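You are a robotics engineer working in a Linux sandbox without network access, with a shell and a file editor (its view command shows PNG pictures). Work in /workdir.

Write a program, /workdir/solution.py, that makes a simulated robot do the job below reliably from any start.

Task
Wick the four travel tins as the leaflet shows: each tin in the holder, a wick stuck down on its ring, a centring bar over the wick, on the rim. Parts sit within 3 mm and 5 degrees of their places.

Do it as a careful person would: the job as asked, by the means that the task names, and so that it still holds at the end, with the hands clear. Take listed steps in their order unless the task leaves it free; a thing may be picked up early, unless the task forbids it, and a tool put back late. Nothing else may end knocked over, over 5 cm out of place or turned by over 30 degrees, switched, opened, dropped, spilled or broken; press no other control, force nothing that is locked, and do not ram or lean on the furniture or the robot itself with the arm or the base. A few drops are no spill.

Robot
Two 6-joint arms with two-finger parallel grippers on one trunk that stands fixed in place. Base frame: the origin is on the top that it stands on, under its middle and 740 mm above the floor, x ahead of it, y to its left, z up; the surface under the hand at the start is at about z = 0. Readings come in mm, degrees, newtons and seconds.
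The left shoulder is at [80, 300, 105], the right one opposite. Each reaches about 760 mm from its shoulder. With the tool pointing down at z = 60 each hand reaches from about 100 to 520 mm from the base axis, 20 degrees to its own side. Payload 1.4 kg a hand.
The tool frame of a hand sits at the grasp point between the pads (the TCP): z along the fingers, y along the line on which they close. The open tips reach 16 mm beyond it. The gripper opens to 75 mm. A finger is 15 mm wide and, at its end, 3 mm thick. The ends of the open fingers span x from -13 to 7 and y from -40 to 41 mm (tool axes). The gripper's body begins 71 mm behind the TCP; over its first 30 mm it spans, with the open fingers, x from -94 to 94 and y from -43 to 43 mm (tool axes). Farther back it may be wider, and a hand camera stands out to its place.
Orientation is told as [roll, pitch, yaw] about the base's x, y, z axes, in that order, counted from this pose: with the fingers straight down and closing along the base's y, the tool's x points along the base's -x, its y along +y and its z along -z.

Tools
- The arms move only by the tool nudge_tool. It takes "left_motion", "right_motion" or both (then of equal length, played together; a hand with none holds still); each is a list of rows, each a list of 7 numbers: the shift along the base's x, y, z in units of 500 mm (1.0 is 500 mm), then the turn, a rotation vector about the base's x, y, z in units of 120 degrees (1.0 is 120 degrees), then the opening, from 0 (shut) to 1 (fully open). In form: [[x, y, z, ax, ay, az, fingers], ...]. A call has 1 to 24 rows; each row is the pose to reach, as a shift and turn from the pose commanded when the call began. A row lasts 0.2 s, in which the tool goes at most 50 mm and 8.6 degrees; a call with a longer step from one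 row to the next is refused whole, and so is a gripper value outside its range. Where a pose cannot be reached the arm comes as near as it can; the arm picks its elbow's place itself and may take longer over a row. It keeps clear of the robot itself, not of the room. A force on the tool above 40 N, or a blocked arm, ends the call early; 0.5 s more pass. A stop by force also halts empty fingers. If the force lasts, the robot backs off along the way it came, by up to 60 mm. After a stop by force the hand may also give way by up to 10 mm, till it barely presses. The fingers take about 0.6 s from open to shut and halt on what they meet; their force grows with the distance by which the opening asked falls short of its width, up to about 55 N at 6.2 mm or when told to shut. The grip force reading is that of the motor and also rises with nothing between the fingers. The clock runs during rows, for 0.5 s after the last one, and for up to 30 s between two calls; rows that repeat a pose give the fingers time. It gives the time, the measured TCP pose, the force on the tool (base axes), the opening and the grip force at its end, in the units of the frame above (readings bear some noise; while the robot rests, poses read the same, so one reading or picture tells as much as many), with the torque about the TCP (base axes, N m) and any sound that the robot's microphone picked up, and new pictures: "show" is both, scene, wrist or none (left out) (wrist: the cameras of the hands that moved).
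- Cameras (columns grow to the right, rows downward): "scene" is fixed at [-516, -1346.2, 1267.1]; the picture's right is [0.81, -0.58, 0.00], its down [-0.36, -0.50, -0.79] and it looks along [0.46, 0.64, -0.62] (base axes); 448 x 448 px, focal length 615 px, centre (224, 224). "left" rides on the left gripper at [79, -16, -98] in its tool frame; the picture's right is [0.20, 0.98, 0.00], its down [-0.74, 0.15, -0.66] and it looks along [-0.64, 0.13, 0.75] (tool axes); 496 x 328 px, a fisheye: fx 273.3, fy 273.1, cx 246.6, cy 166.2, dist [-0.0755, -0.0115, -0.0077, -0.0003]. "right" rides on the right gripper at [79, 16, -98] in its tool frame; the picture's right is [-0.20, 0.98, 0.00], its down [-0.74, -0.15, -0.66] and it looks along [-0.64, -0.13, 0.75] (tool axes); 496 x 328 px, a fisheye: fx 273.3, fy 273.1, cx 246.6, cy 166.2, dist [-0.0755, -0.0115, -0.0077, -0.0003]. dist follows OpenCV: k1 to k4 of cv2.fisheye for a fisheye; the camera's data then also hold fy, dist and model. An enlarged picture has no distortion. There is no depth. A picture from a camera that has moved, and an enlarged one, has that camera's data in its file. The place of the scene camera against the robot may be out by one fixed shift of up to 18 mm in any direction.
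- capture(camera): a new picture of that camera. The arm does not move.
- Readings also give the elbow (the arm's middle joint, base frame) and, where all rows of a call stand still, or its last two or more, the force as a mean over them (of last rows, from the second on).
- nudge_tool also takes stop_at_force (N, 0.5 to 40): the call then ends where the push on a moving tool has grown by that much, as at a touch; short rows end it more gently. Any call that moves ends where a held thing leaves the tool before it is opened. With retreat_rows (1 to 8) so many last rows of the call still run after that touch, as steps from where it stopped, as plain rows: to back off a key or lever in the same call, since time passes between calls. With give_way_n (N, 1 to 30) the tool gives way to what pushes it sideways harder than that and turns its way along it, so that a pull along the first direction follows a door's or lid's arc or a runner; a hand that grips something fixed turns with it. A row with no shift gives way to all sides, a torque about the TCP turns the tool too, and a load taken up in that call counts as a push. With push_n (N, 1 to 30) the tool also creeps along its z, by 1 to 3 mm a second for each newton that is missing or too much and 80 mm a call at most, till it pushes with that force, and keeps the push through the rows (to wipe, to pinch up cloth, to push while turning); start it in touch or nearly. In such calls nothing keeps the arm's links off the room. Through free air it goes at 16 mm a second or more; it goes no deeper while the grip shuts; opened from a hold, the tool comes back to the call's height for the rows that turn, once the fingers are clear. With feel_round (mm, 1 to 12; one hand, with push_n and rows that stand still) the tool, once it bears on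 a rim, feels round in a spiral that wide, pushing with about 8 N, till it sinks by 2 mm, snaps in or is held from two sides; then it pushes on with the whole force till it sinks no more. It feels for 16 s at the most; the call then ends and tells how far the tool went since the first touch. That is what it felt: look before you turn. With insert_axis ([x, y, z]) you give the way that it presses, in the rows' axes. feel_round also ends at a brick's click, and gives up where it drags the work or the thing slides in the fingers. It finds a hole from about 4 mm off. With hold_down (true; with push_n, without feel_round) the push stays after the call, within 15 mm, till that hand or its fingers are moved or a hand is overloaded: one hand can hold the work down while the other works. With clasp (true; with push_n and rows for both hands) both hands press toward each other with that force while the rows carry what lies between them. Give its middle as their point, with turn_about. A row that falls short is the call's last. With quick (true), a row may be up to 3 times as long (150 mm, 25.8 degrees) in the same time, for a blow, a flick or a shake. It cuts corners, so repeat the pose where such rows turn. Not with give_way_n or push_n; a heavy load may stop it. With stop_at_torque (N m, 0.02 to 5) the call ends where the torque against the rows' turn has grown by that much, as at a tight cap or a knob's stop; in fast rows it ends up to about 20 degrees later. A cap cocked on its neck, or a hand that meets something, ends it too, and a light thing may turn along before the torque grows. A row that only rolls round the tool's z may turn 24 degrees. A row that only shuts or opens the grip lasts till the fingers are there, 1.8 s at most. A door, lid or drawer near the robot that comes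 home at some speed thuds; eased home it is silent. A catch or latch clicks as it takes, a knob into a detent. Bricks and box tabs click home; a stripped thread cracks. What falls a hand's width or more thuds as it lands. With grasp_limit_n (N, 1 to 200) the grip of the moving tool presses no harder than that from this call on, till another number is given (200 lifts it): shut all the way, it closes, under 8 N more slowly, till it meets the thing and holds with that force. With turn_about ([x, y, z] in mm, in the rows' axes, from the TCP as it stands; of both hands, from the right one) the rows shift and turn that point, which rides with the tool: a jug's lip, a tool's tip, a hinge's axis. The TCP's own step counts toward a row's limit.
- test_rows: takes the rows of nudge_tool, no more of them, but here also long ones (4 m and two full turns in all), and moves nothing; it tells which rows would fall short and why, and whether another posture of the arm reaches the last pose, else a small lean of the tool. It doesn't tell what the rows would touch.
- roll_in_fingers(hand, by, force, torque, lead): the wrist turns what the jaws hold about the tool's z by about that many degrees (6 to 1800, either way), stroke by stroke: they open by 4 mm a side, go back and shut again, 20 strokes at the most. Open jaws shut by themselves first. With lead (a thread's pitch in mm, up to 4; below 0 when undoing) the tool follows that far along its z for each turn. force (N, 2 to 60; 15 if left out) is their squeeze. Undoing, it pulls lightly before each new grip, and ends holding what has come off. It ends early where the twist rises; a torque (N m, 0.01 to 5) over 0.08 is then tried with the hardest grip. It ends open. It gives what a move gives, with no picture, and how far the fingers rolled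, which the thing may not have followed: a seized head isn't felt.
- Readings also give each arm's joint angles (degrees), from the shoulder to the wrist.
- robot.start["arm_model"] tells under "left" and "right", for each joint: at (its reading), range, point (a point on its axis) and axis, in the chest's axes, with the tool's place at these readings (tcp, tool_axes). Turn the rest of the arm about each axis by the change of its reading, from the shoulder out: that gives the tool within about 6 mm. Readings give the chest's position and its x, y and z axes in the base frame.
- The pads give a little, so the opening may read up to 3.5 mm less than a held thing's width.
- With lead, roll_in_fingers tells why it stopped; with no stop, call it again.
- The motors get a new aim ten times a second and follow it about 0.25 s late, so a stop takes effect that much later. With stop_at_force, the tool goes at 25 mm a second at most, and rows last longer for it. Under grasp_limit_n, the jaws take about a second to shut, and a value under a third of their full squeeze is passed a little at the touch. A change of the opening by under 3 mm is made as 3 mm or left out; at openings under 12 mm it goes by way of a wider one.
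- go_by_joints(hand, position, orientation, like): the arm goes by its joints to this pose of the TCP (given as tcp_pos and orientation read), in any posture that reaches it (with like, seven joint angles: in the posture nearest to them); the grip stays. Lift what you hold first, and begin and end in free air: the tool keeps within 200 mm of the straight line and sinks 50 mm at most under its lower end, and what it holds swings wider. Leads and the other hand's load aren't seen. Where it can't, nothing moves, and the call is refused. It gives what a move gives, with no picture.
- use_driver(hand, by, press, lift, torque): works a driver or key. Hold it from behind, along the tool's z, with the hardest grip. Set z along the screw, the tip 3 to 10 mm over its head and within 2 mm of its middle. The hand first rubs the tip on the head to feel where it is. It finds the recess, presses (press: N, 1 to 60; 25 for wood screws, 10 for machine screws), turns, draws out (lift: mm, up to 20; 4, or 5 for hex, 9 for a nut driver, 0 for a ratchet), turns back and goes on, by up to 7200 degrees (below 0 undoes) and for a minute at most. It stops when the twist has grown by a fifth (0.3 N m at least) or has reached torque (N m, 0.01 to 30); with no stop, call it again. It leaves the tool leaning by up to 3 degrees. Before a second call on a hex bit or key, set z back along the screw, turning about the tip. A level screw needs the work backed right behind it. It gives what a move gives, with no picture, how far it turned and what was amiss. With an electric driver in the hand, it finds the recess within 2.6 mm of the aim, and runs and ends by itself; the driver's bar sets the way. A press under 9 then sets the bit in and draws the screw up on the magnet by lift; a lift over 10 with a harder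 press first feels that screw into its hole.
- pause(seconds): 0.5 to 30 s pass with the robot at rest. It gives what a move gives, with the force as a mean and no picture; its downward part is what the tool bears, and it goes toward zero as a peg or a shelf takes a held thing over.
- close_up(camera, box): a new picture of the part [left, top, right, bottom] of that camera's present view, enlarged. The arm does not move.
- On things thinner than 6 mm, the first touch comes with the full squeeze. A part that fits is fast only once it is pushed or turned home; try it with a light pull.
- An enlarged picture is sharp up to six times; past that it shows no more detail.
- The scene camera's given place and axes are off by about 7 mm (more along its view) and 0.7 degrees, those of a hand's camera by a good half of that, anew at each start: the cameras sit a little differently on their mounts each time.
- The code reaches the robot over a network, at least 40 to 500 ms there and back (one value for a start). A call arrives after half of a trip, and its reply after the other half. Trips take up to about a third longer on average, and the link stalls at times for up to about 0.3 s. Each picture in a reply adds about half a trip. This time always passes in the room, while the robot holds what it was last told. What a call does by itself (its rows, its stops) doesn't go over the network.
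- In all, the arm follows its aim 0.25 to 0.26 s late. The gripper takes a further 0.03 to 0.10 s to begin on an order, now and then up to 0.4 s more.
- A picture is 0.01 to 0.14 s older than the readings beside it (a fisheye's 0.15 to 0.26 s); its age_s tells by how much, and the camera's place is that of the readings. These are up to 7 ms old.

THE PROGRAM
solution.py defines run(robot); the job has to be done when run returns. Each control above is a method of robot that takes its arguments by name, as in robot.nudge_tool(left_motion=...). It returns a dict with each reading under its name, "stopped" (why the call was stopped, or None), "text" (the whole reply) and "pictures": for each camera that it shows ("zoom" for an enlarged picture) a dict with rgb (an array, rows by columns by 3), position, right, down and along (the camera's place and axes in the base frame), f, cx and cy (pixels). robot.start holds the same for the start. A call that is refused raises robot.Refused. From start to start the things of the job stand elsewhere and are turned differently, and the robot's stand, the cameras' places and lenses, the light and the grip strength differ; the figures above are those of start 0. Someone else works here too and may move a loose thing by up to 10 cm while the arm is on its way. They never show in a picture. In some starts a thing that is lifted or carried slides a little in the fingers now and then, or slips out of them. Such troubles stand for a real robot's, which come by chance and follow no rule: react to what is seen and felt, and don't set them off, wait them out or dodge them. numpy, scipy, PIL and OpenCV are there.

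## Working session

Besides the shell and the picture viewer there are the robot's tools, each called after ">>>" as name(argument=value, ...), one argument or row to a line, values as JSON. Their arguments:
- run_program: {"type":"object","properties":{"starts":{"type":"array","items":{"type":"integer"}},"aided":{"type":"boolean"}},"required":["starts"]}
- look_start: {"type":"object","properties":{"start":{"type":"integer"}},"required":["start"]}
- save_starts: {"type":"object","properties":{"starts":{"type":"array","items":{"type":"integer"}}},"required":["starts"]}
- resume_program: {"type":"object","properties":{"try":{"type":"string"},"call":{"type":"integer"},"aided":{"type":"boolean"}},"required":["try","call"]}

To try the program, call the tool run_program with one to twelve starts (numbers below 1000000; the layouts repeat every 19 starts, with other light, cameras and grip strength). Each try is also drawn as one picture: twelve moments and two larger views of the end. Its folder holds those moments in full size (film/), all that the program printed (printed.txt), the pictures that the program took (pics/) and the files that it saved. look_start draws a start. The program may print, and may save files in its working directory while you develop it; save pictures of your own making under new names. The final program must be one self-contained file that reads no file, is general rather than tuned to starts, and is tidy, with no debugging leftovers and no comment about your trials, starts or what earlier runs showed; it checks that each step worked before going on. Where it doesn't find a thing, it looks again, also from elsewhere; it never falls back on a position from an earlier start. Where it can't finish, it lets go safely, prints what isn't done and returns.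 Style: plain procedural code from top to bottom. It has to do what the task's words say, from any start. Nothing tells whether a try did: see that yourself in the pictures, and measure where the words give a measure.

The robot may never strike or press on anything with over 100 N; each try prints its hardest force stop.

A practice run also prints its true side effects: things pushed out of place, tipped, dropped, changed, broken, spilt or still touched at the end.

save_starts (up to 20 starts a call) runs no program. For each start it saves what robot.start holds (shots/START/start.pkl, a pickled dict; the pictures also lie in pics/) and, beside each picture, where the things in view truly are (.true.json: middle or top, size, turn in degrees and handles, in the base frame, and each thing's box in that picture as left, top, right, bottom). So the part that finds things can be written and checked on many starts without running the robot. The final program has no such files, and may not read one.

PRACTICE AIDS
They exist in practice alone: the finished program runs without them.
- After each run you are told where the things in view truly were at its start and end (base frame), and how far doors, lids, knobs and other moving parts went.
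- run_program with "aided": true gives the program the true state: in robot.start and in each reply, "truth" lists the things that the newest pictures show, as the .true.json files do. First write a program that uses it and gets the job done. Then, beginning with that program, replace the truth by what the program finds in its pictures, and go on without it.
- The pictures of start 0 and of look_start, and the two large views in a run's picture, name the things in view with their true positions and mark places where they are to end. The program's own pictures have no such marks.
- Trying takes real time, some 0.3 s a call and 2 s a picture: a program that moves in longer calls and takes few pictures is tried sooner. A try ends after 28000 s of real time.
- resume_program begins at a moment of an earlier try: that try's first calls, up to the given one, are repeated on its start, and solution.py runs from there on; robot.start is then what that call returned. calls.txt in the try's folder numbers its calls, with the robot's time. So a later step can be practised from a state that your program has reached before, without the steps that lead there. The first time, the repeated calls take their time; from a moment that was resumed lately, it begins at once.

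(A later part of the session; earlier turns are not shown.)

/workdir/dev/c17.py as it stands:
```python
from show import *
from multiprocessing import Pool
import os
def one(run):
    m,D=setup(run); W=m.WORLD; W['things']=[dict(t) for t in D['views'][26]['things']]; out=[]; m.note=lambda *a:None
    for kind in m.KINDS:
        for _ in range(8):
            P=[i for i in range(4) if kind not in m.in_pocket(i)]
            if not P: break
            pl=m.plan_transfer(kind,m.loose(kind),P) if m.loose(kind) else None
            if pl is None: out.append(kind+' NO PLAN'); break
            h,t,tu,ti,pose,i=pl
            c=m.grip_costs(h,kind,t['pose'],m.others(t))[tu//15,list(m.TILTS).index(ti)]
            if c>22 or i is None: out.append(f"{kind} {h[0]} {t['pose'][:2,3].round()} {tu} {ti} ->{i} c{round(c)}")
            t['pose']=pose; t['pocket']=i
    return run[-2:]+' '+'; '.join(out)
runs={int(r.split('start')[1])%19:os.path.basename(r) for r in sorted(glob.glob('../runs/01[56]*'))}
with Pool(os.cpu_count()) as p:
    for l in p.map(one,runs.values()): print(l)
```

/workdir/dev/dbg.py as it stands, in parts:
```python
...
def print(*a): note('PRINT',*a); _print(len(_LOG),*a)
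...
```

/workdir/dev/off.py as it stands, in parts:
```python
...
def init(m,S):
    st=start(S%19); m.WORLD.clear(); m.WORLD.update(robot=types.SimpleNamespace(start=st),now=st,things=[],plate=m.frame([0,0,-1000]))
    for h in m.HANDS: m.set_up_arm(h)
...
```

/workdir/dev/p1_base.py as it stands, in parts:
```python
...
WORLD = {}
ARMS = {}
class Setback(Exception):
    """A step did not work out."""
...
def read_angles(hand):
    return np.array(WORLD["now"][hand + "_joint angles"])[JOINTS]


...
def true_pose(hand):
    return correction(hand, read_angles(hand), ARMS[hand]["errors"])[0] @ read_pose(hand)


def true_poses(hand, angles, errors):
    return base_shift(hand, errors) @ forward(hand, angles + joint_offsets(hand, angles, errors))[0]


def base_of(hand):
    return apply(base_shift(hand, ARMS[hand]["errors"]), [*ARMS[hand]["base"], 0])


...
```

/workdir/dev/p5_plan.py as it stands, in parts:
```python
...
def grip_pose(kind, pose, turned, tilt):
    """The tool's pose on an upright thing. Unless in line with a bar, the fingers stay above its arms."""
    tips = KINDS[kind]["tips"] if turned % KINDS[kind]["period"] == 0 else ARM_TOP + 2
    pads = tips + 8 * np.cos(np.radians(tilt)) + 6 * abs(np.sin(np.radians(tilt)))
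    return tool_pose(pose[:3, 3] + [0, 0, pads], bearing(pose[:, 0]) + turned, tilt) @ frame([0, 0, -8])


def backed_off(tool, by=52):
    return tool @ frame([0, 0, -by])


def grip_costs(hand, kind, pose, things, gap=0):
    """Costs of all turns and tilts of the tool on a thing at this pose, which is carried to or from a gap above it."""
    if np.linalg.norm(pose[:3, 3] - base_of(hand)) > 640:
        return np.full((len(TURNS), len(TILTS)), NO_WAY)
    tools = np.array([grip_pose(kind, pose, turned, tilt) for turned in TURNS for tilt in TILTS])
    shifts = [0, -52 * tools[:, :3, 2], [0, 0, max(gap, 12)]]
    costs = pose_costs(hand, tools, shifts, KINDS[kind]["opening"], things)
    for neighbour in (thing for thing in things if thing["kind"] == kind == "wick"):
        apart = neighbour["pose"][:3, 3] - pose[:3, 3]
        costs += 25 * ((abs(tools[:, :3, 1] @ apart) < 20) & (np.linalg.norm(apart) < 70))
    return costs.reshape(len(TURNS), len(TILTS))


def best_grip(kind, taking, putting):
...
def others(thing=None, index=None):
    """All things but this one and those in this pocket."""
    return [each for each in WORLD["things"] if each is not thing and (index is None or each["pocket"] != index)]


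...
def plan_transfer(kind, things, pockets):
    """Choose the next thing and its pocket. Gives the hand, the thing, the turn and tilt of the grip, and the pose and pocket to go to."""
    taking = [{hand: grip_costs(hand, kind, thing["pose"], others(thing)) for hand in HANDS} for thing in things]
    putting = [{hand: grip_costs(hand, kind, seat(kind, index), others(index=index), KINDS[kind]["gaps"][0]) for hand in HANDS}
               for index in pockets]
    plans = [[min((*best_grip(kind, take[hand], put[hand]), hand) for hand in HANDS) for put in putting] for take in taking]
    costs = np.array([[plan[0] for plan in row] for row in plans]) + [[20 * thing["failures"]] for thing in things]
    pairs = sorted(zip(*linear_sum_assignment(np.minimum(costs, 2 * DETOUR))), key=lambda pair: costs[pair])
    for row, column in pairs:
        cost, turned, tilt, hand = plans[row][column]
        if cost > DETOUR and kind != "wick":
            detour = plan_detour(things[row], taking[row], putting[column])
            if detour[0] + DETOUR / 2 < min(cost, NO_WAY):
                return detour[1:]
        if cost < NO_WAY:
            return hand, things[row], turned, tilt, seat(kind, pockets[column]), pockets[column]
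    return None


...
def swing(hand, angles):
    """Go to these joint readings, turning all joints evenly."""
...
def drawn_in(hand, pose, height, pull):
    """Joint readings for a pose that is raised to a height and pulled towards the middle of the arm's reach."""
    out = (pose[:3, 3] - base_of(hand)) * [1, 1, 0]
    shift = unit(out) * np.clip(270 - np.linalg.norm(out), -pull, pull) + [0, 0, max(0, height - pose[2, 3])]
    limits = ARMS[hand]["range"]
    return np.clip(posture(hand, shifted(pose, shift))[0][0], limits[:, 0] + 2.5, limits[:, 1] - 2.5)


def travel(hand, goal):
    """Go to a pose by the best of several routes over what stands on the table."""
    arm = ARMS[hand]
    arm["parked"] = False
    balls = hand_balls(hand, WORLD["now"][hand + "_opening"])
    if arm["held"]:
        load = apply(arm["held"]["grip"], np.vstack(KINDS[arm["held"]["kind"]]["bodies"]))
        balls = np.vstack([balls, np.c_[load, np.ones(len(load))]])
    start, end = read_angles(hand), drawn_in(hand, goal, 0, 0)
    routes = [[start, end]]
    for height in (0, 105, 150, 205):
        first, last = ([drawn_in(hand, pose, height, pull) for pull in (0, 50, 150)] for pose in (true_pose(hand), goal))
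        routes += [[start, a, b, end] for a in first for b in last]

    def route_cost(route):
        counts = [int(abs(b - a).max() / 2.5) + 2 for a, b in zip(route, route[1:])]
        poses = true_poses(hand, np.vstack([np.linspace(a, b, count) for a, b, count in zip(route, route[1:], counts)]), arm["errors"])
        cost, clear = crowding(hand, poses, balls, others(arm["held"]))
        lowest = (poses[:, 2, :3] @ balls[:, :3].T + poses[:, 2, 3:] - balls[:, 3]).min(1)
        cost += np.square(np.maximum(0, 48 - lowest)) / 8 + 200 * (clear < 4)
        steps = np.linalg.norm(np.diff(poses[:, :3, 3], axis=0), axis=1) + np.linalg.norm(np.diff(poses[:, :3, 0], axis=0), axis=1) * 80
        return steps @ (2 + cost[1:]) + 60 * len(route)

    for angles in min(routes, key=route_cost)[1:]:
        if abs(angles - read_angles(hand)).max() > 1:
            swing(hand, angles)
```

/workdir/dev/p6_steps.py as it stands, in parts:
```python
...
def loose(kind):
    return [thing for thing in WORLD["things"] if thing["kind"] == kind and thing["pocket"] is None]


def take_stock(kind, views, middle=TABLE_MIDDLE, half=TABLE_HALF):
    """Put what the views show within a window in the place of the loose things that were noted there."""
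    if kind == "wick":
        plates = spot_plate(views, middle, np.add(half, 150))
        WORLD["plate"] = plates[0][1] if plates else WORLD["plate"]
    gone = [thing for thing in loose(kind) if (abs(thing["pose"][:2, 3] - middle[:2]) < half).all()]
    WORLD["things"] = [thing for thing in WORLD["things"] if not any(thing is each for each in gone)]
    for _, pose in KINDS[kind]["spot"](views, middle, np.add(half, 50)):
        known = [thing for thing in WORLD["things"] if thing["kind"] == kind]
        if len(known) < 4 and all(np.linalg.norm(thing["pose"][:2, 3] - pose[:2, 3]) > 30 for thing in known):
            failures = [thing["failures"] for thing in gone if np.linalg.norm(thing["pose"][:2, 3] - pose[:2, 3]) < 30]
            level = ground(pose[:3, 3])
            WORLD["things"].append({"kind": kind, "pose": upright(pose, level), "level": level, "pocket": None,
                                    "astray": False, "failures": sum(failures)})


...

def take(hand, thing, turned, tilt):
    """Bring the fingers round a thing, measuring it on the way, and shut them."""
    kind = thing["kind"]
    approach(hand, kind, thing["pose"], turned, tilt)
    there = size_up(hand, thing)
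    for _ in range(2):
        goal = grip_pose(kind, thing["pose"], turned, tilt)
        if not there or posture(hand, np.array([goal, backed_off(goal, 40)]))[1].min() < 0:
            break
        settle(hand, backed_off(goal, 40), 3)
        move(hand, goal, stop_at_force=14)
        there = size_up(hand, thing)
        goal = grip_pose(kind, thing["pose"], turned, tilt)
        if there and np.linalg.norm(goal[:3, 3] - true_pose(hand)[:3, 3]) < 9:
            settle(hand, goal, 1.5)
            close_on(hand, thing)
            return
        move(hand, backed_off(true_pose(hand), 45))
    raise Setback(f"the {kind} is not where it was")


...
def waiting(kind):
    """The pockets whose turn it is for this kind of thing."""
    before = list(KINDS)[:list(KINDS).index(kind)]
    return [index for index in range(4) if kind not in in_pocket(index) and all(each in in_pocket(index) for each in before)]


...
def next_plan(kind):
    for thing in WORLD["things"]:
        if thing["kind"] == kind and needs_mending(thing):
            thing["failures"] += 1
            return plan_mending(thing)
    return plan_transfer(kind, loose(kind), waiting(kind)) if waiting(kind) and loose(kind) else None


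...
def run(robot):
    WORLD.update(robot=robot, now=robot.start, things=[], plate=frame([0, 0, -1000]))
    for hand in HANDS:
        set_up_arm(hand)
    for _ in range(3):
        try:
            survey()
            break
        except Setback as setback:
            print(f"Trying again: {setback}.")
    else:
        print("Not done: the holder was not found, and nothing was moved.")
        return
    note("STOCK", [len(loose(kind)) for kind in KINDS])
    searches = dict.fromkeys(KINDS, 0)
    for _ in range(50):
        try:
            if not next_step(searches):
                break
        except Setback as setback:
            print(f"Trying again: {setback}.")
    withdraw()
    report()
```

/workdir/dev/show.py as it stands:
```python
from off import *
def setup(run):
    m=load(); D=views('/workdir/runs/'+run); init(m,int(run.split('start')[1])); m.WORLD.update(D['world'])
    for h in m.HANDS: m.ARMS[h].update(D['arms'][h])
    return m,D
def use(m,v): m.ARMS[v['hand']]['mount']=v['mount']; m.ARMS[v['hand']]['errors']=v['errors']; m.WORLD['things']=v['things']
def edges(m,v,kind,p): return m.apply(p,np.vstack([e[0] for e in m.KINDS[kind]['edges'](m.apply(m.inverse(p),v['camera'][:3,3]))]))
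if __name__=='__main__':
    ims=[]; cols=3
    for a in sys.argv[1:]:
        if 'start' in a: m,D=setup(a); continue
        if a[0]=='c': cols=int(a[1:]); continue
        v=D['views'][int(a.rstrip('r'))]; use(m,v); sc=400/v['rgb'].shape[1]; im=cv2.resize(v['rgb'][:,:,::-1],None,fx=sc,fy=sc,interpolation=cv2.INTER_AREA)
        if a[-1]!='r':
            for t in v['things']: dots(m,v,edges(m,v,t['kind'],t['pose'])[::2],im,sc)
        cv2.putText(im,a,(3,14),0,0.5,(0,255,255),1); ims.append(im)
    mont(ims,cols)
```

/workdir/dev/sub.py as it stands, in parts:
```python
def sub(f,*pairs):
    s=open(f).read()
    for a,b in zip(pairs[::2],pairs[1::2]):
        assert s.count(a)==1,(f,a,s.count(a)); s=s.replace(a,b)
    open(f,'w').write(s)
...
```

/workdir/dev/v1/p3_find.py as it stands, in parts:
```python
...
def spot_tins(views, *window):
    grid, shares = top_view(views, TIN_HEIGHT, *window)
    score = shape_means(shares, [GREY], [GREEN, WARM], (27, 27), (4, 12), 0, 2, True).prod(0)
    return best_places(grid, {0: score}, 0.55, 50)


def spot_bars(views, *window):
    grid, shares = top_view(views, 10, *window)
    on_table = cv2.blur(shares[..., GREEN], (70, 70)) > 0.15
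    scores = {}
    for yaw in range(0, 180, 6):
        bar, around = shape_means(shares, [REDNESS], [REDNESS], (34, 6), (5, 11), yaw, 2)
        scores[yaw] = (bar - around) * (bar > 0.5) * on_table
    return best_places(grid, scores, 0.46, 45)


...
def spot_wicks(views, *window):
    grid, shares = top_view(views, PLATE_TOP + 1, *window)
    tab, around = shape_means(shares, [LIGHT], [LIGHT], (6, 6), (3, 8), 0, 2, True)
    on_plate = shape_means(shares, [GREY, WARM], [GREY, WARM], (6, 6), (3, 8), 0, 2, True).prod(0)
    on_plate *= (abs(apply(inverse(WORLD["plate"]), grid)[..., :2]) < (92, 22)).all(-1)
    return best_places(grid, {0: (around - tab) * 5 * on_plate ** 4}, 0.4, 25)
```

```bash
cd /workdir/dev; cat > r1.py <<'E'
from show import *
m,D=setup('017_start48'); v=D['views'][51]; use(m,v)
m.WORLD['now']=D['log'][139][2]
h='left'; m.ARMS[h]['held']=None
t=min(m.loose('tin'),key=lambda t:np.linalg.norm(t['pose'][:2,3]-[-4,140]))
goal=m.backed_off(m.grip_pose('tin',t['pose'],180,0))
print(m.base_of('left'),m.base_of('right'))
print('start',m.read_angles(h),m.true_pose(h)[:3,3]); print('end',m.drawn_in(h,goal,0,0),goal[:3,3]); print(m.ARMS[h]['range'].T)
for i in range(139,146):
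    n,a,r=D['log'][i]
    print(i+1,n,r['left_tcp_pos'],r['left_orientation'],r['left_joint angles'])
for hh in m.HANDS:
    c=m.grip_costs(hh,'tin',t['pose'],m.others(t)); print(hh); print(np.minimum(c,999).round().astype(int).T)
E
python3 r1.py
```

```text
[ 67.91 301.48   0.26] [  76.67 -296.17   -0.59]Traceback (most recent call last):
  File "/workdir/dev/r1.py", line 8, in <module>
    print('start',m.read_angles(h),m.true_pose(h)[:3,3]); print('end',m.drawn_in(h,goal,0,0),goal[:3,3]); print(m.ARMS[h]['range'].T)
                  ~~~~~~~~~~~~~^^^
  File "sol", line 160, in read_angles
KeyError: 'left_joint angles'
```

```bash
cd /workdir/dev; sed -i "s/D\['log'\]\[139\]\[2\]/[r for n,a,r in D['log'][:140] if 'left_tcp_pos' in r][-1]/; s/^    print(i+1,n,r\[/    if 'left_tcp_pos' in r: print(i+1,n,r[/" r1.py; python3 r1.py
```

```text
[ 67.91 301.48   0.26] [  76.67 -296.17   -0.59]
start [63.9 11.9 98.3 54.8 89.5  1. ] [208.26   2.19  88.28]
end [124.72 -15.87 127.2   65.45  88.57 -57.96] [ -4. 140.  83.]
[[-148.  -88.    2.  -88.    2. -118.]
 [ 173.  118.  175.   88.  178.  118.]]
141 nudge_tool [182.3, 41.7, 89.2] [-0.8, -15.0, -62.7] [64.2, -0.8, 0.0, 112.8, 53.0, 89.5, 1.4]
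142 nudge_tool [87.5, 56.5, 88.9] [3.0, -10.1, -107.7] [86.7, -6.2, 0.0, 117.9, 57.8, 89.2, -20.7]
143 nudge_tool [87.1, 56.6, 88.9] [3.0, -10.1, -107.8] [86.7, -6.2, 0.0, 117.9, 57.9, 89.2, -20.7]
144 nudge_tool [87.1, 56.6, 88.9] [3.0, -10.1, -107.8] [86.7, -6.2, 0.0, 117.9, 57.9, 89.2, -20.7]
146 nudge_tool [87.1, 56.6, 89.0] [3.0, -10.1, -107.8] [86.7, -6.3, 0.0, 117.9, 57.9, 89.2, -20.7]
left
[[ 15  33  53 999 999 999 999  45  49  12   6   3   1  11 999 999 999 999 999 999 999 999 999 999]
 [ 22  19 999 999 999 999 999 999  19  12   7   4   2  19 999 999 999 999 999 999 999 999 999 999]
 [ 29  20 999 999 999 999 999 999 999  12   9   6   3  24  42  45 999 999 999 999 999 999  33  43]
 [ 31 999 999 999 999 999 999 999 999  12  11   8  12  25  32  93 999  70  43  44  50  28  18  34]
 [ 30 999 999 999 999 999 999 999 999  30  11  12  20  23  26 999 999  65  13  12  16  12  10  26]
 [999 999 999 999 999 999 999 999 999 999  14  27  27  20  23 999 999 999   6   4   5   8  10  18]
 [999 999 999 999 999 999 999 999 999 999 999  45  27  15  27 999 999 999  25   6   7  10  11  14]
 [999 999 999 999 999 999 999 999 999 999 999  60  28  12  32 999 999 999  38   7  10  11  11 999]
 [999 999 999 999 999 999 999 999 999 999 999 999  29  12  30 999 999 999  42  10  12  11  22 999]]
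right
[[ 17  63 999 999 999 999 999 999 999 999 999 999 999  14 999 999 999 999 999 999 999 999 999 999]
 [ 23  17 999 999 999 999 999 999 999 999 999 999  19  20 999 999 999 999 999 999 999 999 999 999]
 [ 29  10  10  26 999 999 999 999 999 999  26   9   4  25  44 999 999 999 999 999 999 999 999  57]
 [ 30  14   8   8   8 999 999 999 999 999   7   6  12  25  33 999 999 999 999 999 999 999 999 999]
 [ 30  20   8   7   8 999 999 999 999 999   7  10  21  24  24 999 999 999 999 999 999 999 999 999]
 [ 31  25  20   5  12 999 999 999 999 999   8  24  27  22 999 999 999 999 999 999 999 999 999 999]
 [999  26  39  28  27 999 999 999 999 999  31  41  27  26 999 999 999 999 999 999 999 999 999 999]
 [999  25 999 999 999 999 999 999 999 999 999  56  27 999 999 999 999 999 999 999 999 999 999 999]
 [999  26 999 999 999 999 999 999 999 999 999 999  28 999 999 999 999 999 999 999 999 999 999 999]]
```

```bash
cd /workdir/dev; mkdir -p v2; cp p[0-9]_*.py v2/; cat > ed.py <<'E'
from sub import *
sub('p5_plan.py',
'''        routes += [[start, a, b, end] for a in first for b in last]
''','''        routes += [[start, a, *corner, b, end] for a in first for b in last
                   for corner in ([], [np.r_[a[0], b[1:]]], [np.r_[b[0], a[1:]]])]
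''',
'''        if abs(angles - read_angles(hand)).max() > 1:
            swing(hand, angles)
''','''        if abs(angles - read_angles(hand)).max() > 1:
            swing(hand, angles)
        if abs(angles - read_angles(hand)).max() > 15:
            raise Setback(f"the {hand} arm was held up on its way")
''',
'''        costs += 25 * ((abs(tools[:, :3, 1] @ apart) < 20) & (np.linalg.norm(apart) < 70))
''','''        costs += 25 * ((abs(tools[:, :3, 1] @ apart) < 20) & (np.linalg.norm(apart) < 70))
    for miss in misses_at(kind, pose):
        costs += 15 * (miss["hand"] == hand) * (tools[:, :3, 1] @ miss["tool"][:3, 1] > 0.7)
''',
'''def grip_costs(hand''','''def misses_at(kind, pose):
    """The attempts that failed to take a thing of this kind from about here."""
    return [miss for miss in WORLD["misses"] if miss["kind"] == kind and np.linalg.norm((miss["pose"] - pose)[:2, 3]) < 25]


def grip_costs(hand''',
'''+ [[20 * thing["failures"]] for thing in things]''','''+ [[20 * len(misses_at(kind, thing["pose"]))] for thing in things]''')
sub('p3_find.py','{0: score}, 0.55, 50','{0: score}, 0.62, 50','scores, 0.46, 45','scores, 0.38, 45','on_plate ** 4}, 0.4, 25','on_plate ** 4}, 0.22, 25')
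sub('p6_steps.py',
'''        known = [thing for thing in WORLD["things"] if thing["kind"] == kind]
        if len(known) < 4 and all(''','''        known = [thing for thing in WORLD["things"] if thing["kind"] == kind]
        if sum(not given_up(thing) for thing in known) < 4 and all(''',
'''def take_stock(''','''def given_up(thing):
    return thing["pocket"] is None and len(misses_at(thing["kind"], thing["pose"])) > 2


def take_stock(''',
'''    take(hand, thing, turned, tilt)
    if not inside:''','''    WORLD["misses"].append(dict(thing, hand=hand, tool=grip_pose(thing["kind"], thing["pose"], turned, tilt)))
    take(hand, thing, turned, tilt)
    WORLD["misses"].pop()
    if not inside:''',
'''    return plan_transfer(kind, loose(kind), waiting(kind)) if waiting(kind) and loose(kind) else None''',
'''    things = [thing for thing in loose(kind) if not given_up(thing)]
    return plan_transfer(kind, things, waiting(kind)) if waiting(kind) and things else None''',
'things=[], plate','things=[], misses=[], plate')
E
python3 ed.py; sed -i 's/things=\[\],plate/things=[],misses=[],plate/' off.py
cat >> r1.py <<'E'
import time
def sw(hand,a):
    print('swing',a.round(), m.true_poses(hand,a[None],m.ARMS[hand]['errors'])[0,:3,3]); aa=list(a); m.WORLD['now']=dict(m.WORLD['now']); m.WORLD['now'][hand+'_joint angles']=[a[0],a[1],0,*a[2:]]
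m.swing=sw; t0=time.time(); m.travel(h,goal); print(time.time()-t0)
E
python3 r1.py | tail -6
```

```text
 [999  26  39  28  27 999 999 999 999 999  31  41  27  26 999 999 999 999 999 999 999 999 999 999]
 [999  25 999 999 999 999 999 999 999 999 999  56  27 999 999 999 999 999 999 999 999 999 999 999]
 [999  26 999 999 999 999 999 999 999 999 999 999  28 999 999 999 999 999 999 999 999 999 999 999]]
swing [ 64. -16. 127.  65.  89. -58.] [173.66 160.5   83.65]
swing [125. -16. 127.  65.  89. -58.] [ -3.87 140.18  82.98]
0.41359710693359375
```

```bash
cd /workdir/dev; sh build.sh; cat build.sh; python3 c17.py
```

```text
cd /workdir/dev; cat p[0-9]_*.py dbg.py > ../solution.py; python3 -c "import ast;ast.parse(open('../solution.py').read())"; python3 -m pyflakes ../solution.py 2>/dev/null | grep -v redefinition
19 
21 
22 
24 
25 
26 
28 
30 
46 
29 
31 
32 
33 
34 
35 
36 
37 
39 
42 
```

>>> run_program(
  starts=[71,72,73,74,75,77,80,86,89,92,93,105],
  aided=true,
)

```text
start 71: the program ran to its end; ended at 490 s after 381 calls; force stops 0; side effects: none; picture: runs/018_start71/film.png
truly, at the start (base frame, mm): travel tin middle [525.0, 177.0, 19.0], turned -66.0 degrees; tabbed wick middle [455.0, -91.0, 51.0], turned 78.0 degrees; centring bar middle [206.0, -150.0, 11.0], turned -14.0 degrees; travel tin middle [347.0, 184.0, 19.0], turned 27.0 degrees; tabbed wick middle [445.0, -138.0, 51.0], turned 78.0 degrees; centring bar middle [493.0, -484.0, 11.0], turned -83.0 degrees; travel tin middle [134.0, -54.0, 19.0], turned -39.0 degrees; tabbed wick middle [434.0, -185.0, 51.0], turned 78.0 degrees; centring bar middle [234.0, -417.0, 11.0], turned 95.0 degrees; travel tin middle [446.0, 17.0, 19.0], turned -1.0 degrees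; tabbed wick middle [424.0, -231.0, 51.0], turned 78.0 degrees; centring bar middle [300.0, -577.0, 11.0], turned -177.0 degrees; wick plate middle [434.0, -160.0, 3.0], turned -102.0 degrees; leaflet middle [613.0, -192.0, 133.0], turned -90.0 degrees; wick spool middle [630.0, 325.0, 40.0], turned 90.0 degrees; lid carton middle [630.0, -655.0, 40.0], turned -97.0 degrees
truly, at the end (base frame, mm): travel tin middle [320.0, -129.0, 25.0], turned -111.0 degrees; tabbed wick middle [319.0, -129.0, 55.0], turned 107.0 degrees; centring bar middle [318.0, -129.0, 48.0], turned 0.0 degrees; travel tin middle [320.0, -39.0, 25.0], turned -3.0 degrees; tabbed wick middle [319.0, -220.0, 55.0], turned 45.0 degrees; centring bar middle [320.0, -40.0, 48.0], turned 0.0 degrees; travel tin middle [320.0, -311.0, 25.0], turned -114.0 degrees; tabbed wick middle [320.0, -40.0, 55.0], turned 74.0 degrees; centring bar middle [319.0, -310.0, 48.0], turned -180.0 degrees; travel tin middle [319.0, -220.0, 25.0], turned -2.0 degrees; tabbed wick middle [320.0, -311.0, 55.0], turned 27.0 degrees; centring bar middle [318.0, -220.0, 48.0], turned 180.0 degrees
381 All four tins are wicked.
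clock 489.8 calls 381 views 103 cpu 56

start 72: the program ran to its end; ended at 542 s after 429 calls; force stops 0; side effects: none; picture: runs/018_start72/film.png
truly, at the start (base frame, mm): travel tin middle [179.0, 20.0, 19.0], turned -140.0 degrees; tabbed wick middle [467.0, -52.0, 51.0], turned 91.0 degrees; centring bar middle [404.0, -396.0, 11.0], turned 30.0 degrees; travel tin middle [289.0, 97.0, 19.0], turned -139.0 degrees; tabbed wick middle [468.0, -100.0, 51.0], turned 91.0 degrees; centring bar middle [173.0, -269.0, 11.0], turned -158.0 degrees; travel tin middle [311.0, 247.0, 19.0], turned -83.0 degrees; tabbed wick middle [469.0, -148.0, 51.0], turned 91.0 degrees; centring bar middle [515.0, -536.0, 11.0], turned -87.0 degrees; travel tin middle [450.0, 47.0, 19.0], turned -124.0 degrees; tabbed wick middle [470.0, -196.0, 51.0], turned 91.0 degrees; centring bar middle [361.0, -476.0, 11.0], turned -143.0 degrees; wick plate middle [464.0, -124.0, 3.0], turned -89.0 degrees; leaflet middle [615.0, -183.0, 133.0], turned -91.0 degrees; wick spool middle [630.0, 325.0, 40.0], turned 90.0 degrees; lid carton middle [630.0, -655.0, 40.0], turned -97.0 degrees
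truly, at the end (base frame, mm): travel tin middle [319.0, -221.0, 25.0], turned 157.0 degrees; tabbed wick middle [320.0, -39.0, 55.0], turned 73.0 degrees; centring bar middle [320.0, -130.0, 48.0], turned 0.0 degrees; travel tin middle [320.0, -310.0, 25.0], turned 133.0 degrees; tabbed wick middle [321.0, -130.0, 55.0], turned 57.0 degrees; centring bar middle [318.0, -310.0, 48.0], turned -180.0 degrees; travel tin middle [320.0, -39.0, 25.0], turned -144.0 degrees; tabbed wick middle [319.0, -221.0, 55.0], turned 42.0 degrees; centring bar middle [319.0, -38.0, 48.0], turned 1.0 degrees; travel tin middle [321.0, -130.0, 25.0], turned -171.0 degrees; tabbed wick middle [319.0, -311.0, 55.0], turned 62.0 degrees; centring bar middle [319.0, -221.0, 48.0], turned 180.0 degrees
92 Trying again: the tin is not where it was.
272 Trying again: the wick slipped out of the fingers.
429 All four tins are wicked.
clock 541.8 calls 429 views 115 cpu 64

start 73: the program ran to its end; ended at 581 s after 373 calls; force stops 0; side effects: none; picture: runs/018_start73/film.png
truly, at the start (base frame, mm): travel tin middle [203.0, -185.0, 19.0], turned -21.0 degrees; tabbed wick middle [423.0, -24.0, 51.0], turned 90.0 degrees; centring bar middle [431.0, -298.0, 11.0], turned -98.0 degrees; travel tin middle [349.0, 119.0, 19.0], turned 144.0 degrees; tabbed wick middle [423.0, -72.0, 51.0], turned 90.0 degrees; centring bar middle [377.0, -505.0, 11.0], turned -102.0 degrees; travel tin middle [240.0, 214.0, 19.0], turned -101.0 degrees; tabbed wick middle [424.0, -120.0, 51.0], turned 90.0 degrees; centring bar middle [277.0, -669.0, 11.0], turned 87.0 degrees; travel tin middle [326.0, 264.0, 19.0], turned 83.0 degrees; tabbed wick middle [424.0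, -168.0, 51.0], turned 90.0 degrees; centring bar middle [500.0, -537.0, 11.0], turned 91.0 degrees; wick plate middle [419.0, -96.0, 3.0], turned -90.0 degrees; wick spool middle [630.0, 325.0, 40.0], turned 90.0 degrees; leaflet middle [601.0, -60.0, 133.0], turned -90.0 degrees; lid carton middle [630.0, -655.0, 40.0], turned -97.0 degrees
truly, at the end (base frame, mm): travel tin middle [320.0, -310.0, 25.0], turned -47.0 degrees; tabbed wick middle [320.0, -310.0, 55.0], turned 30.0 degrees; centring bar middle [321.0, -221.0, 48.0], turned -180.0 degrees; travel tin middle [319.0, -221.0, 25.0], turned 133.0 degrees; tabbed wick middle [320.0, -130.0, 55.0], turned 61.0 degrees; centring bar middle [319.0, -40.0, 48.0], turned 0.0 degrees; travel tin middle [320.0, -40.0, 25.0], turned -140.0 degrees; tabbed wick middle [320.0, -41.0, 55.0], turned 75.0 degrees; centring bar middle [319.0, -129.0, 48.0], turned -180.0 degrees; travel tin middle [319.0, -129.0, 25.0], turned 26.0 degrees; tabbed wick middle [319.0, -221.0, 55.0], turned 33.0 degrees; centring bar middle [320.0, -310.0, 48.0], turned -180.0 degrees
373 All four tins are wicked.
clock 581.0 calls 373 views 99 cpu 56

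start 74: the program ran to its end; ended at 518 s after 380 calls; force stops 0; side effects: none; picture: runs/018_start74/film.png
truly, at the start (base frame, mm): travel tin middle [293.0, 99.0, 19.0], turned -134.0 degrees; tabbed wick middle [438.0, -40.0, 51.0], turned 94.0 degrees; centring bar middle [377.0, -505.0, 11.0], turned 102.0 degrees; travel tin middle [211.0, 222.0, 19.0], turned 94.0 degrees; tabbed wick middle [441.0, -88.0, 51.0], turned 94.0 degrees; centring bar middle [442.0, -580.0, 11.0], turned 80.0 degrees; travel tin middle [185.0, -76.0, 19.0], turned 68.0 degrees; tabbed wick middle [445.0, -136.0, 51.0], turned 94.0 degrees; centring bar middle [612.0, -412.0, 11.0], turned 135.0 degrees; travel tin middle [409.0, 134.0, 19.0], turned 12.0 degrees; tabbed wick middle [449.0, -184.0, 51.0], turned 94.0 degrees; centring bar middle [383.0, -378.0, 11.0], turned 48.0 degrees; wick plate middle [438.0, -113.0, 3.0], turned -86.0 degrees; wick spool middle [630.0, 325.0, 40.0], turned 90.0 degrees; leaflet middle [602.0, -147.0, 133.0], turned -91.0 degrees; lid carton middle [630.0, -655.0, 40.0], turned -97.0 degrees
truly, at the end (base frame, mm): travel tin middle [320.0, -310.0, 25.0], turned 136.0 degrees; tabbed wick middle [321.0, -39.0, 55.0], turned 79.0 degrees; centring bar middle [319.0, -129.0, 48.0], turned 180.0 degrees; travel tin middle [320.0, -39.0, 25.0], turned 34.0 degrees; tabbed wick middle [320.0, -130.0, 55.0], turned 67.0 degrees; centring bar middle [320.0, -220.0, 48.0], turned 180.0 degrees; travel tin middle [320.0, -220.0, 25.0], turned 23.0 degrees; tabbed wick middle [321.0, -311.0, 55.0], turned 31.0 degrees; centring bar middle [320.0, -39.0, 48.0], turned -178.0 degrees; travel tin middle [319.0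, -130.0, 25.0], turned -18.0 degrees; tabbed wick middle [320.0, -219.0, 55.0], turned 34.0 degrees; centring bar middle [321.0, -310.0, 48.0], turned 0.0 degrees; mould tube middle [340.0, 810.0, 45.0], turned 90.0 degrees; mould tube middle [340.0, 880.0, 45.0], turned 90.0 degrees; mould tube middle [408.0, 845.0, 45.0], turned 90.0 degrees
380 All four tins are wicked.
clock 518.2 calls 380 views 101 cpu 56

start 75: the program ran to its end; ended at 847 s after 563 calls; force stops 0; side effects: none; picture: runs/018_start75/film.png
truly, at the start (base frame, mm): travel tin middle [309.0, 90.0, 19.0], turned -68.0 degrees; tabbed wick middle [465.0, -205.0, 51.0], turned 80.0 degrees; centring bar middle [515.0, -545.0, 11.0], turned 66.0 degrees; travel tin middle [205.0, -92.0, 19.0], turned -24.0 degrees; tabbed wick middle [456.0, -253.0, 51.0], turned 80.0 degrees; centring bar middle [403.0, -567.0, 11.0], turned 139.0 degrees; travel tin middle [130.0, 64.0, 19.0], turned 84.0 degrees; tabbed wick middle [448.0, -300.0, 51.0], turned 80.0 degrees; centring bar middle [204.0, -187.0, 11.0], turned -124.0 degrees; travel tin middle [439.0, 89.0, 19.0], turned 119.0 degrees; tabbed wick middle [439.0, -347.0, 51.0], turned 80.0 degrees; wick plate middle [447.0, -275.0, 3.0], turned -100.0 degrees; leaflet middle [615.0, -177.0, 133.0], turned -89.0 degrees; wick spool middle [630.0, 325.0, 40.0], turned 90.0 degrees; lid carton middle [630.0, -655.0, 40.0], turned -97.0 degrees
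truly, at the end (base frame, mm): travel tin middle [314.0, -131.0, 33.0], turned -82.0 degrees; tabbed wick middle [464.0, -205.0, 51.0], turned 80.0 degrees; centring bar middle [320.0, -40.0, 48.0], turned 180.0 degrees; travel tin middle [320.0, -221.0, 25.0], turned -68.0 degrees; tabbed wick middle [319.0, -40.0, 55.0], turned 76.0 degrees; centring bar middle [392.0, -526.0, 9.0], turned 138.0 degrees; travel tin middle [320.0, -310.0, 25.0], turned -36.0 degrees; tabbed wick middle [319.0, -310.0, 55.0], turned 141.0 degrees; centring bar middle [320.0, -221.0, 48.0], turned 180.0 degrees; travel tin middle [320.0, -39.0, 25.0], turned 87.0 degrees; tabbed wick middle [319.0, -220.0, 55.0], turned 168.0 degrees; centring bar middle [319.0, -309.0, 48.0], turned 0.0 degrees; mould tube middle [340.0, 810.0, 45.0], turned 90.0 degrees; wick plate middle [446.0, -275.0, 3.0], turned -100.0 degrees; mould tube middle [340.0, 880.0, 45.0], turned 90.0 degrees; mould tube middle [408.0, 845.0, 45.0], turned 90.0 degrees
129 Trying again: the tin slipped out of the fingers.
175 Trying again: the tin is not where it was.
189 Trying again: the tin is not where it was.
204 Trying again: the tin is not where it was.
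218 Trying again: the tin is not where it was.
446 Trying again: the bar slipped out of the fingers.
460 Trying again: the bar is not where it was.
563 Not done: pocket 3 has no tin; pocket 3 has no wick; pocket 3 has no bar.
clock 846.6 calls 563 views 185 cpu 99

start 77: the program ran to its end; ended at 521 s after 369 calls; force stops 0; side effects: none; picture: runs/018_start77/film.png
truly, at the start (base frame, mm): travel tin middle [203.0, -156.0, 19.0], turned -9.0 degrees; tabbed wick middle [472.0, 15.0, 51.0], turned 82.0 degrees; centring bar middle [419.0, -464.0, 11.0], turned -137.0 degrees; travel tin middle [443.0, 111.0, 19.0], turned -106.0 degrees; tabbed wick middle [465.0, -32.0, 51.0], turned 82.0 degrees; centring bar middle [446.0, -230.0, 11.0], turned -168.0 degrees; travel tin middle [218.0, 61.0, 19.0], turned -129.0 degrees; tabbed wick middle [457.0, -80.0, 51.0], turned 82.0 degrees; centring bar middle [217.0, -370.0, 11.0], turned -27.0 degrees; travel tin middle [402.0, 245.0, 19.0], turned -31.0 degrees; tabbed wick middle [450.0, -127.0, 51.0], turned 82.0 degrees; centring bar middle [360.0, -341.0, 11.0], turned -31.0 degrees; wick plate middle [456.0, -55.0, 3.0], turned -98.0 degrees; wick spool middle [630.0, 425.0, 40.0], turned 90.0 degrees; leaflet middle [619.0, -75.0, 133.0], turned -90.0 degrees; lid carton middle [630.0, -555.0, 40.0], turned -97.0 degrees
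truly, at the end (base frame, mm): travel tin middle [320.0, -210.0, 25.0], turned -26.0 degrees; tabbed wick middle [321.0, 59.0, 55.0], turned 46.0 degrees; centring bar middle [319.0, -120.0, 48.0], turned -180.0 degrees; travel tin middle [321.0, 60.0, 25.0], turned -108.0 degrees; tabbed wick middle [321.0, -29.0, 55.0], turned 77.0 degrees; centring bar middle [320.0, 59.0, 48.0], turned -180.0 degrees; travel tin middle [320.0, -120.0, 25.0], turned -131.0 degrees; tabbed wick middle [320.0, -210.0, 55.0], turned 52.0 degrees; centring bar middle [320.0, -210.0, 48.0], turned 0.0 degrees; travel tin middle [320.0, -29.0, 25.0], turned -78.0 degrees; tabbed wick middle [321.0, -120.0, 55.0], turned 63.0 degrees; centring bar middle [320.0, -29.0, 48.0], turned 0.0 degrees
369 All four tins are wicked.
clock 521.0 calls 369 views 98 cpu 54

start 80: the program ran to its end; ended at 539 s after 374 calls; force stops 0; side effects: none; picture: runs/018_start80/film.png
truly, at the start (base frame, mm): travel tin middle [325.0, 254.0, 19.0], turned 13.0 degrees; tabbed wick middle [446.0, -116.0, 51.0], turned 93.0 degrees; centring bar middle [349.0, -421.0, 11.0], turned 179.0 degrees; travel tin middle [471.0, 48.0, 19.0], turned -101.0 degrees; tabbed wick middle [449.0, -164.0, 51.0], turned 93.0 degrees; centring bar middle [538.0, -472.0, 11.0], turned 14.0 degrees; travel tin middle [337.0, 78.0, 19.0], turned -131.0 degrees; tabbed wick middle [451.0, -212.0, 51.0], turned 93.0 degrees; centring bar middle [475.0, -449.0, 11.0], turned 93.0 degrees; travel tin middle [213.0, -37.0, 19.0], turned -79.0 degrees; tabbed wick middle [454.0, -260.0, 51.0], turned 93.0 degrees; centring bar middle [352.0, -519.0, 11.0], turned 15.0 degrees; wick plate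 middle [445.0, -188.0, 3.0], turned -87.0 degrees; leaflet middle [619.0, -175.0, 133.0], turned -90.0 degrees; wick spool middle [630.0, 325.0, 40.0], turned 90.0 degrees; lid carton middle [630.0, -655.0, 40.0], turned -97.0 degrees
truly, at the end (base frame, mm): travel tin middle [320.0, -39.0, 25.0], turned -29.0 degrees; tabbed wick middle [319.0, -131.0, 55.0], turned 61.0 degrees; centring bar middle [320.0, -130.0, 48.0], turned -180.0 degrees; travel tin middle [319.0, -130.0, 25.0], turned -144.0 degrees; tabbed wick middle [320.0, -311.0, 55.0], turned 32.0 degrees; centring bar middle [319.0, -310.0, 48.0], turned 0.0 degrees; travel tin middle [319.0, -220.0, 25.0], turned -160.0 degrees; tabbed wick middle [320.0, -40.0, 55.0], turned 80.0 degrees; centring bar middle [320.0, -39.0, 48.0], turned -180.0 degrees; travel tin middle [320.0, -310.0, 25.0], turned -137.0 degrees; tabbed wick middle [320.0, -221.0, 55.0], turned 112.0 degrees; centring bar middle [319.0, -220.0, 48.0], turned 0.0 degrees
374 All four tins are wicked.
clock 539.0 calls 374 views 99 cpu 56

start 86: the program ran to its end; ended at 753 s after 534 calls; force stops 0; side effects: none; picture: runs/018_start86/film.png
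truly, at the start (base frame, mm): travel tin middle [143.0, 488.0, 19.0], turned -33.0 degrees; tabbed wick middle [371.0, 129.0, 51.0], turned 93.0 degrees; centring bar middle [111.0, 111.0, 11.0], turned -103.0 degrees; travel tin middle [3.0, 136.0, 19.0], turned -116.0 degrees; tabbed wick middle [374.0, 81.0, 51.0], turned 93.0 degrees; centring bar middle [344.0, -223.0, 11.0], turned -55.0 degrees; travel tin middle [345.0, 293.0, 19.0], turned -56.0 degrees; tabbed wick middle [376.0, 33.0, 51.0], turned 93.0 degrees; centring bar middle [295.0, 165.0, 11.0], turned 98.0 degrees; travel tin middle [288.0, 498.0, 19.0], turned 168.0 degrees; tabbed wick middle [379.0, -15.0, 51.0], turned 93.0 degrees; centring bar middle [356.0, -131.0, 11.0], turned -39.0 degrees; lid carton middle [530.0, -355.0, 40.0], turned -97.0 degrees; leaflet middle [519.0, 125.0, 133.0], turned -90.0 degrees; wick plate middle [370.0, 57.0, 3.0], turned -87.0 degrees; wick spool middle [530.0, 625.0, 40.0], turned 90.0 degrees
truly, at the end (base frame, mm): travel tin middle [220.0, 260.0, 25.0], turned -101.0 degrees; tabbed wick middle [220.0, 171.0, 55.0], turned 95.0 degrees; centring bar middle [219.0, 260.0, 48.0], turned 0.0 degrees; travel tin middle [220.0, 80.0, 25.0], turned -131.0 degrees; tabbed wick middle [219.0, 259.0, 55.0], turned -144.0 degrees; centring bar middle [220.0, -10.0, 48.0], turned 0.0 degrees; travel tin middle [220.0, -10.0, 25.0], turned -122.0 degrees; tabbed wick middle [221.0, -9.0, 55.0], turned 93.0 degrees; centring bar middle [220.0, 80.0, 48.0], turned -1.0 degrees; travel tin middle [220.0, 171.0, 25.0], turned 79.0 degrees; tabbed wick middle [220.0, 79.0, 55.0], turned 71.0 degrees; centring bar middle [220.0, 171.0, 48.0], turned 0.0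 degrees; wick spool middle [530.0, 625.0, 40.0], turned 90.0 degrees; lid carton middle [530.0, -355.0, 40.0], turned -97.0 degrees
truly, parts that move: kettle switch turns from 0 (shut) to 14 (open) degrees: 0 at the start, 0 to 0 on the way, 0 at the end; kettle lid turns from 0 (shut) to 82 (open) degrees: -0 at the start, -0 to -0 on the way, -0 at the end
100 Trying again: the tin slipped out of the fingers.
116 Trying again: the tin slipped out of the fingers.
159 Trying again: the right arm was held up on its way.
422 Trying again: the bar is not where it was.
534 All four tins are wicked.
clock 752.6 calls 534 views 146 cpu 83

start 89: the program ran to its end; ended at 559 s after 355 calls; force stops 0; side effects: none; picture: runs/018_start89/film.png
truly, at the start (base frame, mm): travel tin middle [180.0, -175.0, 19.0], turned -79.0 degrees; tabbed wick middle [465.0, -254.0, 51.0], turned 87.0 degrees; centring bar middle [467.0, -485.0, 11.0], turned 86.0 degrees; travel tin middle [202.0, -76.0, 19.0], turned -31.0 degrees; tabbed wick middle [462.0, -302.0, 51.0], turned 87.0 degrees; centring bar middle [311.0, -577.0, 11.0], turned -144.0 degrees; travel tin middle [224.0, 132.0, 19.0], turned 78.0 degrees; tabbed wick middle [460.0, -350.0, 51.0], turned 87.0 degrees; centring bar middle [113.0, -445.0, 11.0], turned 52.0 degrees; travel tin middle [434.0, 95.0, 19.0], turned 131.0 degrees; tabbed wick middle [457.0, -398.0, 51.0], turned 87.0 degrees; centring bar middle [240.0, -691.0, 11.0], turned 55.0 degrees; wick plate middle [456.0, -326.0, 3.0], turned -93.0 degrees; leaflet middle [616.0, -291.0, 133.0], turned -89.0 degrees; wick spool middle [630.0, 225.0, 40.0], turned 90.0 degrees; mould tube middle [340.0, 710.0, 45.0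], turned 90.0 degrees
truly, at the end (base frame, mm): travel tin middle [320.0, -230.0, 25.0], turned -138.0 degrees; tabbed wick middle [319.0, -320.0, 55.0], turned 85.0 degrees; centring bar middle [320.0, -230.0, 48.0], turned -180.0 degrees; travel tin middle [319.0, -320.0, 25.0], turned -107.0 degrees; tabbed wick middle [320.0, -140.0, 55.0], turned -179.0 degrees; centring bar middle [318.0, -319.0, 48.0], turned 180.0 degrees; travel tin middle [319.0, -410.0, 25.0], turned -30.0 degrees; tabbed wick middle [320.0, -409.0, 55.0], turned 121.0 degrees; centring bar middle [319.0, -409.0, 48.0], turned 0.0 degrees; travel tin middle [320.0, -139.0, 25.0], turned 101.0 degrees; tabbed wick middle [319.0, -229.0, 55.0], turned 167.0 degrees; centring bar middle [321.0, -139.0, 48.0], turned -180.0 degrees; wick plate middle [456.0, -326.0, 3.0], turned -93.0 degrees
355 All four tins are wicked.
clock 559.1 calls 355 views 99 cpu 55

start 92: the program ran to its end; ended at 526 s after 378 calls; force stops 0; side effects: none; picture: runs/018_start92/film.png
truly, at the start (base frame, mm): travel tin middle [203.0, -185.0, 19.0], turned -21.0 degrees; tabbed wick middle [423.0, -24.0, 51.0], turned 90.0 degrees; centring bar middle [431.0, -298.0, 11.0], turned -98.0 degrees; travel tin middle [349.0, 119.0, 19.0], turned 144.0 degrees; tabbed wick middle [423.0, -72.0, 51.0], turned 90.0 degrees; centring bar middle [377.0, -505.0, 11.0], turned -102.0 degrees; travel tin middle [240.0, 214.0, 19.0], turned -101.0 degrees; tabbed wick middle [424.0, -120.0, 51.0], turned 90.0 degrees; centring bar middle [277.0, -669.0, 11.0], turned 87.0 degrees; travel tin middle [326.0, 264.0, 19.0], turned 83.0 degrees; tabbed wick middle [424.0, -168.0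, 51.0], turned 90.0 degrees; centring bar middle [500.0, -537.0, 11.0], turned 91.0 degrees; wick plate middle [419.0, -96.0, 3.0], turned -90.0 degrees; wick spool middle [630.0, 325.0, 40.0], turned 90.0 degrees; leaflet middle [601.0, -60.0, 133.0], turned -90.0 degrees; lid carton middle [630.0, -655.0, 40.0], turned -97.0 degrees
truly, at the end (base frame, mm): travel tin middle [319.0, -310.0, 25.0], turned -32.0 degrees; tabbed wick middle [320.0, -131.0, 55.0], turned 62.0 degrees; centring bar middle [320.0, -131.0, 48.0], turned -180.0 degrees; travel tin middle [321.0, -220.0, 25.0], turned 133.0 degrees; tabbed wick middle [321.0, -39.0, 55.0], turned 77.0 degrees; centring bar middle [322.0, -40.0, 48.0], turned 0.0 degrees; travel tin middle [321.0, -40.0, 25.0], turned -141.0 degrees; tabbed wick middle [319.0, -310.0, 55.0], turned 34.0 degrees; centring bar middle [320.0, -220.0, 48.0], turned -180.0 degrees; travel tin middle [319.0, -130.0, 25.0], turned 27.0 degrees; tabbed wick middle [319.0, -220.0, 55.0], turned 34.0 degrees; centring bar middle [320.0, -311.0, 48.0], turned 180.0 degrees
378 All four tins are wicked.
clock 525.9 calls 378 views 98 cpu 55

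start 93: the program ran to its end; ended at 577 s after 394 calls; force stops 0; side effects: none; picture: runs/018_start93/film.png
truly, at the start (base frame, mm): travel tin middle [293.0, 99.0, 19.0], turned -134.0 degrees; tabbed wick middle [438.0, -40.0, 51.0], turned 94.0 degrees; centring bar middle [377.0, -505.0, 11.0], turned 102.0 degrees; travel tin middle [211.0, 222.0, 19.0], turned 94.0 degrees; tabbed wick middle [441.0, -88.0, 51.0], turned 94.0 degrees; centring bar middle [442.0, -580.0, 11.0], turned 80.0 degrees; travel tin middle [185.0, -76.0, 19.0], turned 68.0 degrees; tabbed wick middle [445.0, -136.0, 51.0], turned 94.0 degrees; centring bar middle [612.0, -412.0, 11.0], turned 135.0 degrees; travel tin middle [409.0, 134.0, 19.0], turned 12.0 degrees; tabbed wick middle [449.0, -184.0, 51.0], turned 94.0 degrees; centring bar middle [383.0, -378.0, 11.0], turned 48.0 degrees; wick plate middle [438.0, -113.0, 3.0], turned -86.0 degrees; wick spool middle [630.0, 325.0, 40.0], turned 90.0 degrees; leaflet middle [602.0, -147.0, 133.0], turned -91.0 degrees; lid carton middle [630.0, -655.0, 40.0], turned -97.0 degrees
truly, at the end (base frame, mm): travel tin middle [320.0, -310.0, 25.0], turned 121.0 degrees; tabbed wick middle [320.0, -311.0, 55.0], turned 36.0 degrees; centring bar middle [319.0, -130.0, 48.0], turned 180.0 degrees; travel tin middle [320.0, -39.0, 25.0], turned 49.0 degrees; tabbed wick middle [319.0, -129.0, 55.0], turned 65.0 degrees; centring bar middle [321.0, -220.0, 48.0], turned -180.0 degrees; travel tin middle [320.0, -220.0, 25.0], turned 23.0 degrees; tabbed wick middle [320.0, -220.0, 55.0], turned 49.0 degrees; centring bar middle [321.0, -39.0, 48.0], turned 180.0 degrees; travel tin middle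 [320.0, -130.0, 25.0], turned -23.0 degrees; tabbed wick middle [320.0, -38.0, 55.0], turned 64.0 degrees; centring bar middle [320.0, -311.0, 48.0], turned 0.0 degrees
394 All four tins are wicked.
clock 576.7 calls 394 views 104 cpu 60

start 105: the program ran to its end; ended at 520 s after 408 calls; force stops 0; side effects: none; picture: runs/018_start105/film.png
truly, at the start (base frame, mm): travel tin middle [143.0, 488.0, 19.0], turned -33.0 degrees; tabbed wick middle [371.0, 129.0, 51.0], turned 93.0 degrees; centring bar middle [111.0, 111.0, 11.0], turned -103.0 degrees; travel tin middle [3.0, 136.0, 19.0], turned -116.0 degrees; tabbed wick middle [374.0, 81.0, 51.0], turned 93.0 degrees; centring bar middle [344.0, -223.0, 11.0], turned -55.0 degrees; travel tin middle [345.0, 293.0, 19.0], turned -56.0 degrees; tabbed wick middle [376.0, 33.0, 51.0], turned 93.0 degrees; centring bar middle [295.0, 165.0, 11.0], turned 98.0 degrees; travel tin middle [288.0, 498.0, 19.0], turned 168.0 degrees; tabbed wick middle [379.0, -15.0, 51.0], turned 93.0 degrees; centring bar middle [356.0, -131.0, 11.0], turned -39.0 degrees; lid carton middle [530.0, -355.0, 40.0], turned -97.0 degrees; leaflet middle [519.0, 125.0, 133.0], turned -90.0 degrees; wick plate middle [370.0, 57.0, 3.0], turned -87.0 degrees; wick spool middle [530.0, 625.0, 40.0], turned 90.0 degrees
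truly, at the end (base frame, mm): travel tin middle [220.0, 260.0, 25.0], turned -94.0 degrees; tabbed wick middle [219.0, 260.0, 55.0], turned 177.0 degrees; centring bar middle [220.0, 170.0, 48.0], turned 0.0 degrees; travel tin middle [221.0, 80.0, 25.0], turned -101.0 degrees; tabbed wick middle [219.0, 170.0, 55.0], turned 123.0 degrees; centring bar middle [221.0, -10.0, 48.0], turned 0.0 degrees; travel tin middle [220.0, -9.0, 25.0], turned -116.0 degrees; tabbed wick middle [221.0, 80.0, 55.0], turned 108.0 degrees; centring bar middle [220.0, 260.0, 48.0], turned -1.0 degrees; travel tin middle [220.0, 169.0, 25.0], turned 78.0 degrees; tabbed wick middle [222.0, -9.0, 55.0], turned 70.0 degrees; centring bar middle [221.0, 79.0, 48.0], turned 1.0 degrees; wick spool middle [530.0, 625.0, 40.0], turned 90.0 degrees; lid carton middle [530.0, -355.0, 40.0], turned -97.0 degrees
truly, parts that move: kettle switch turns from 0 (shut) to 14 (open) degrees: 0 at the start, 0 to 0 on the way, 0 at the end
408 All four tins are wicked.
clock 519.9 calls 408 views 102 cpu 59
```

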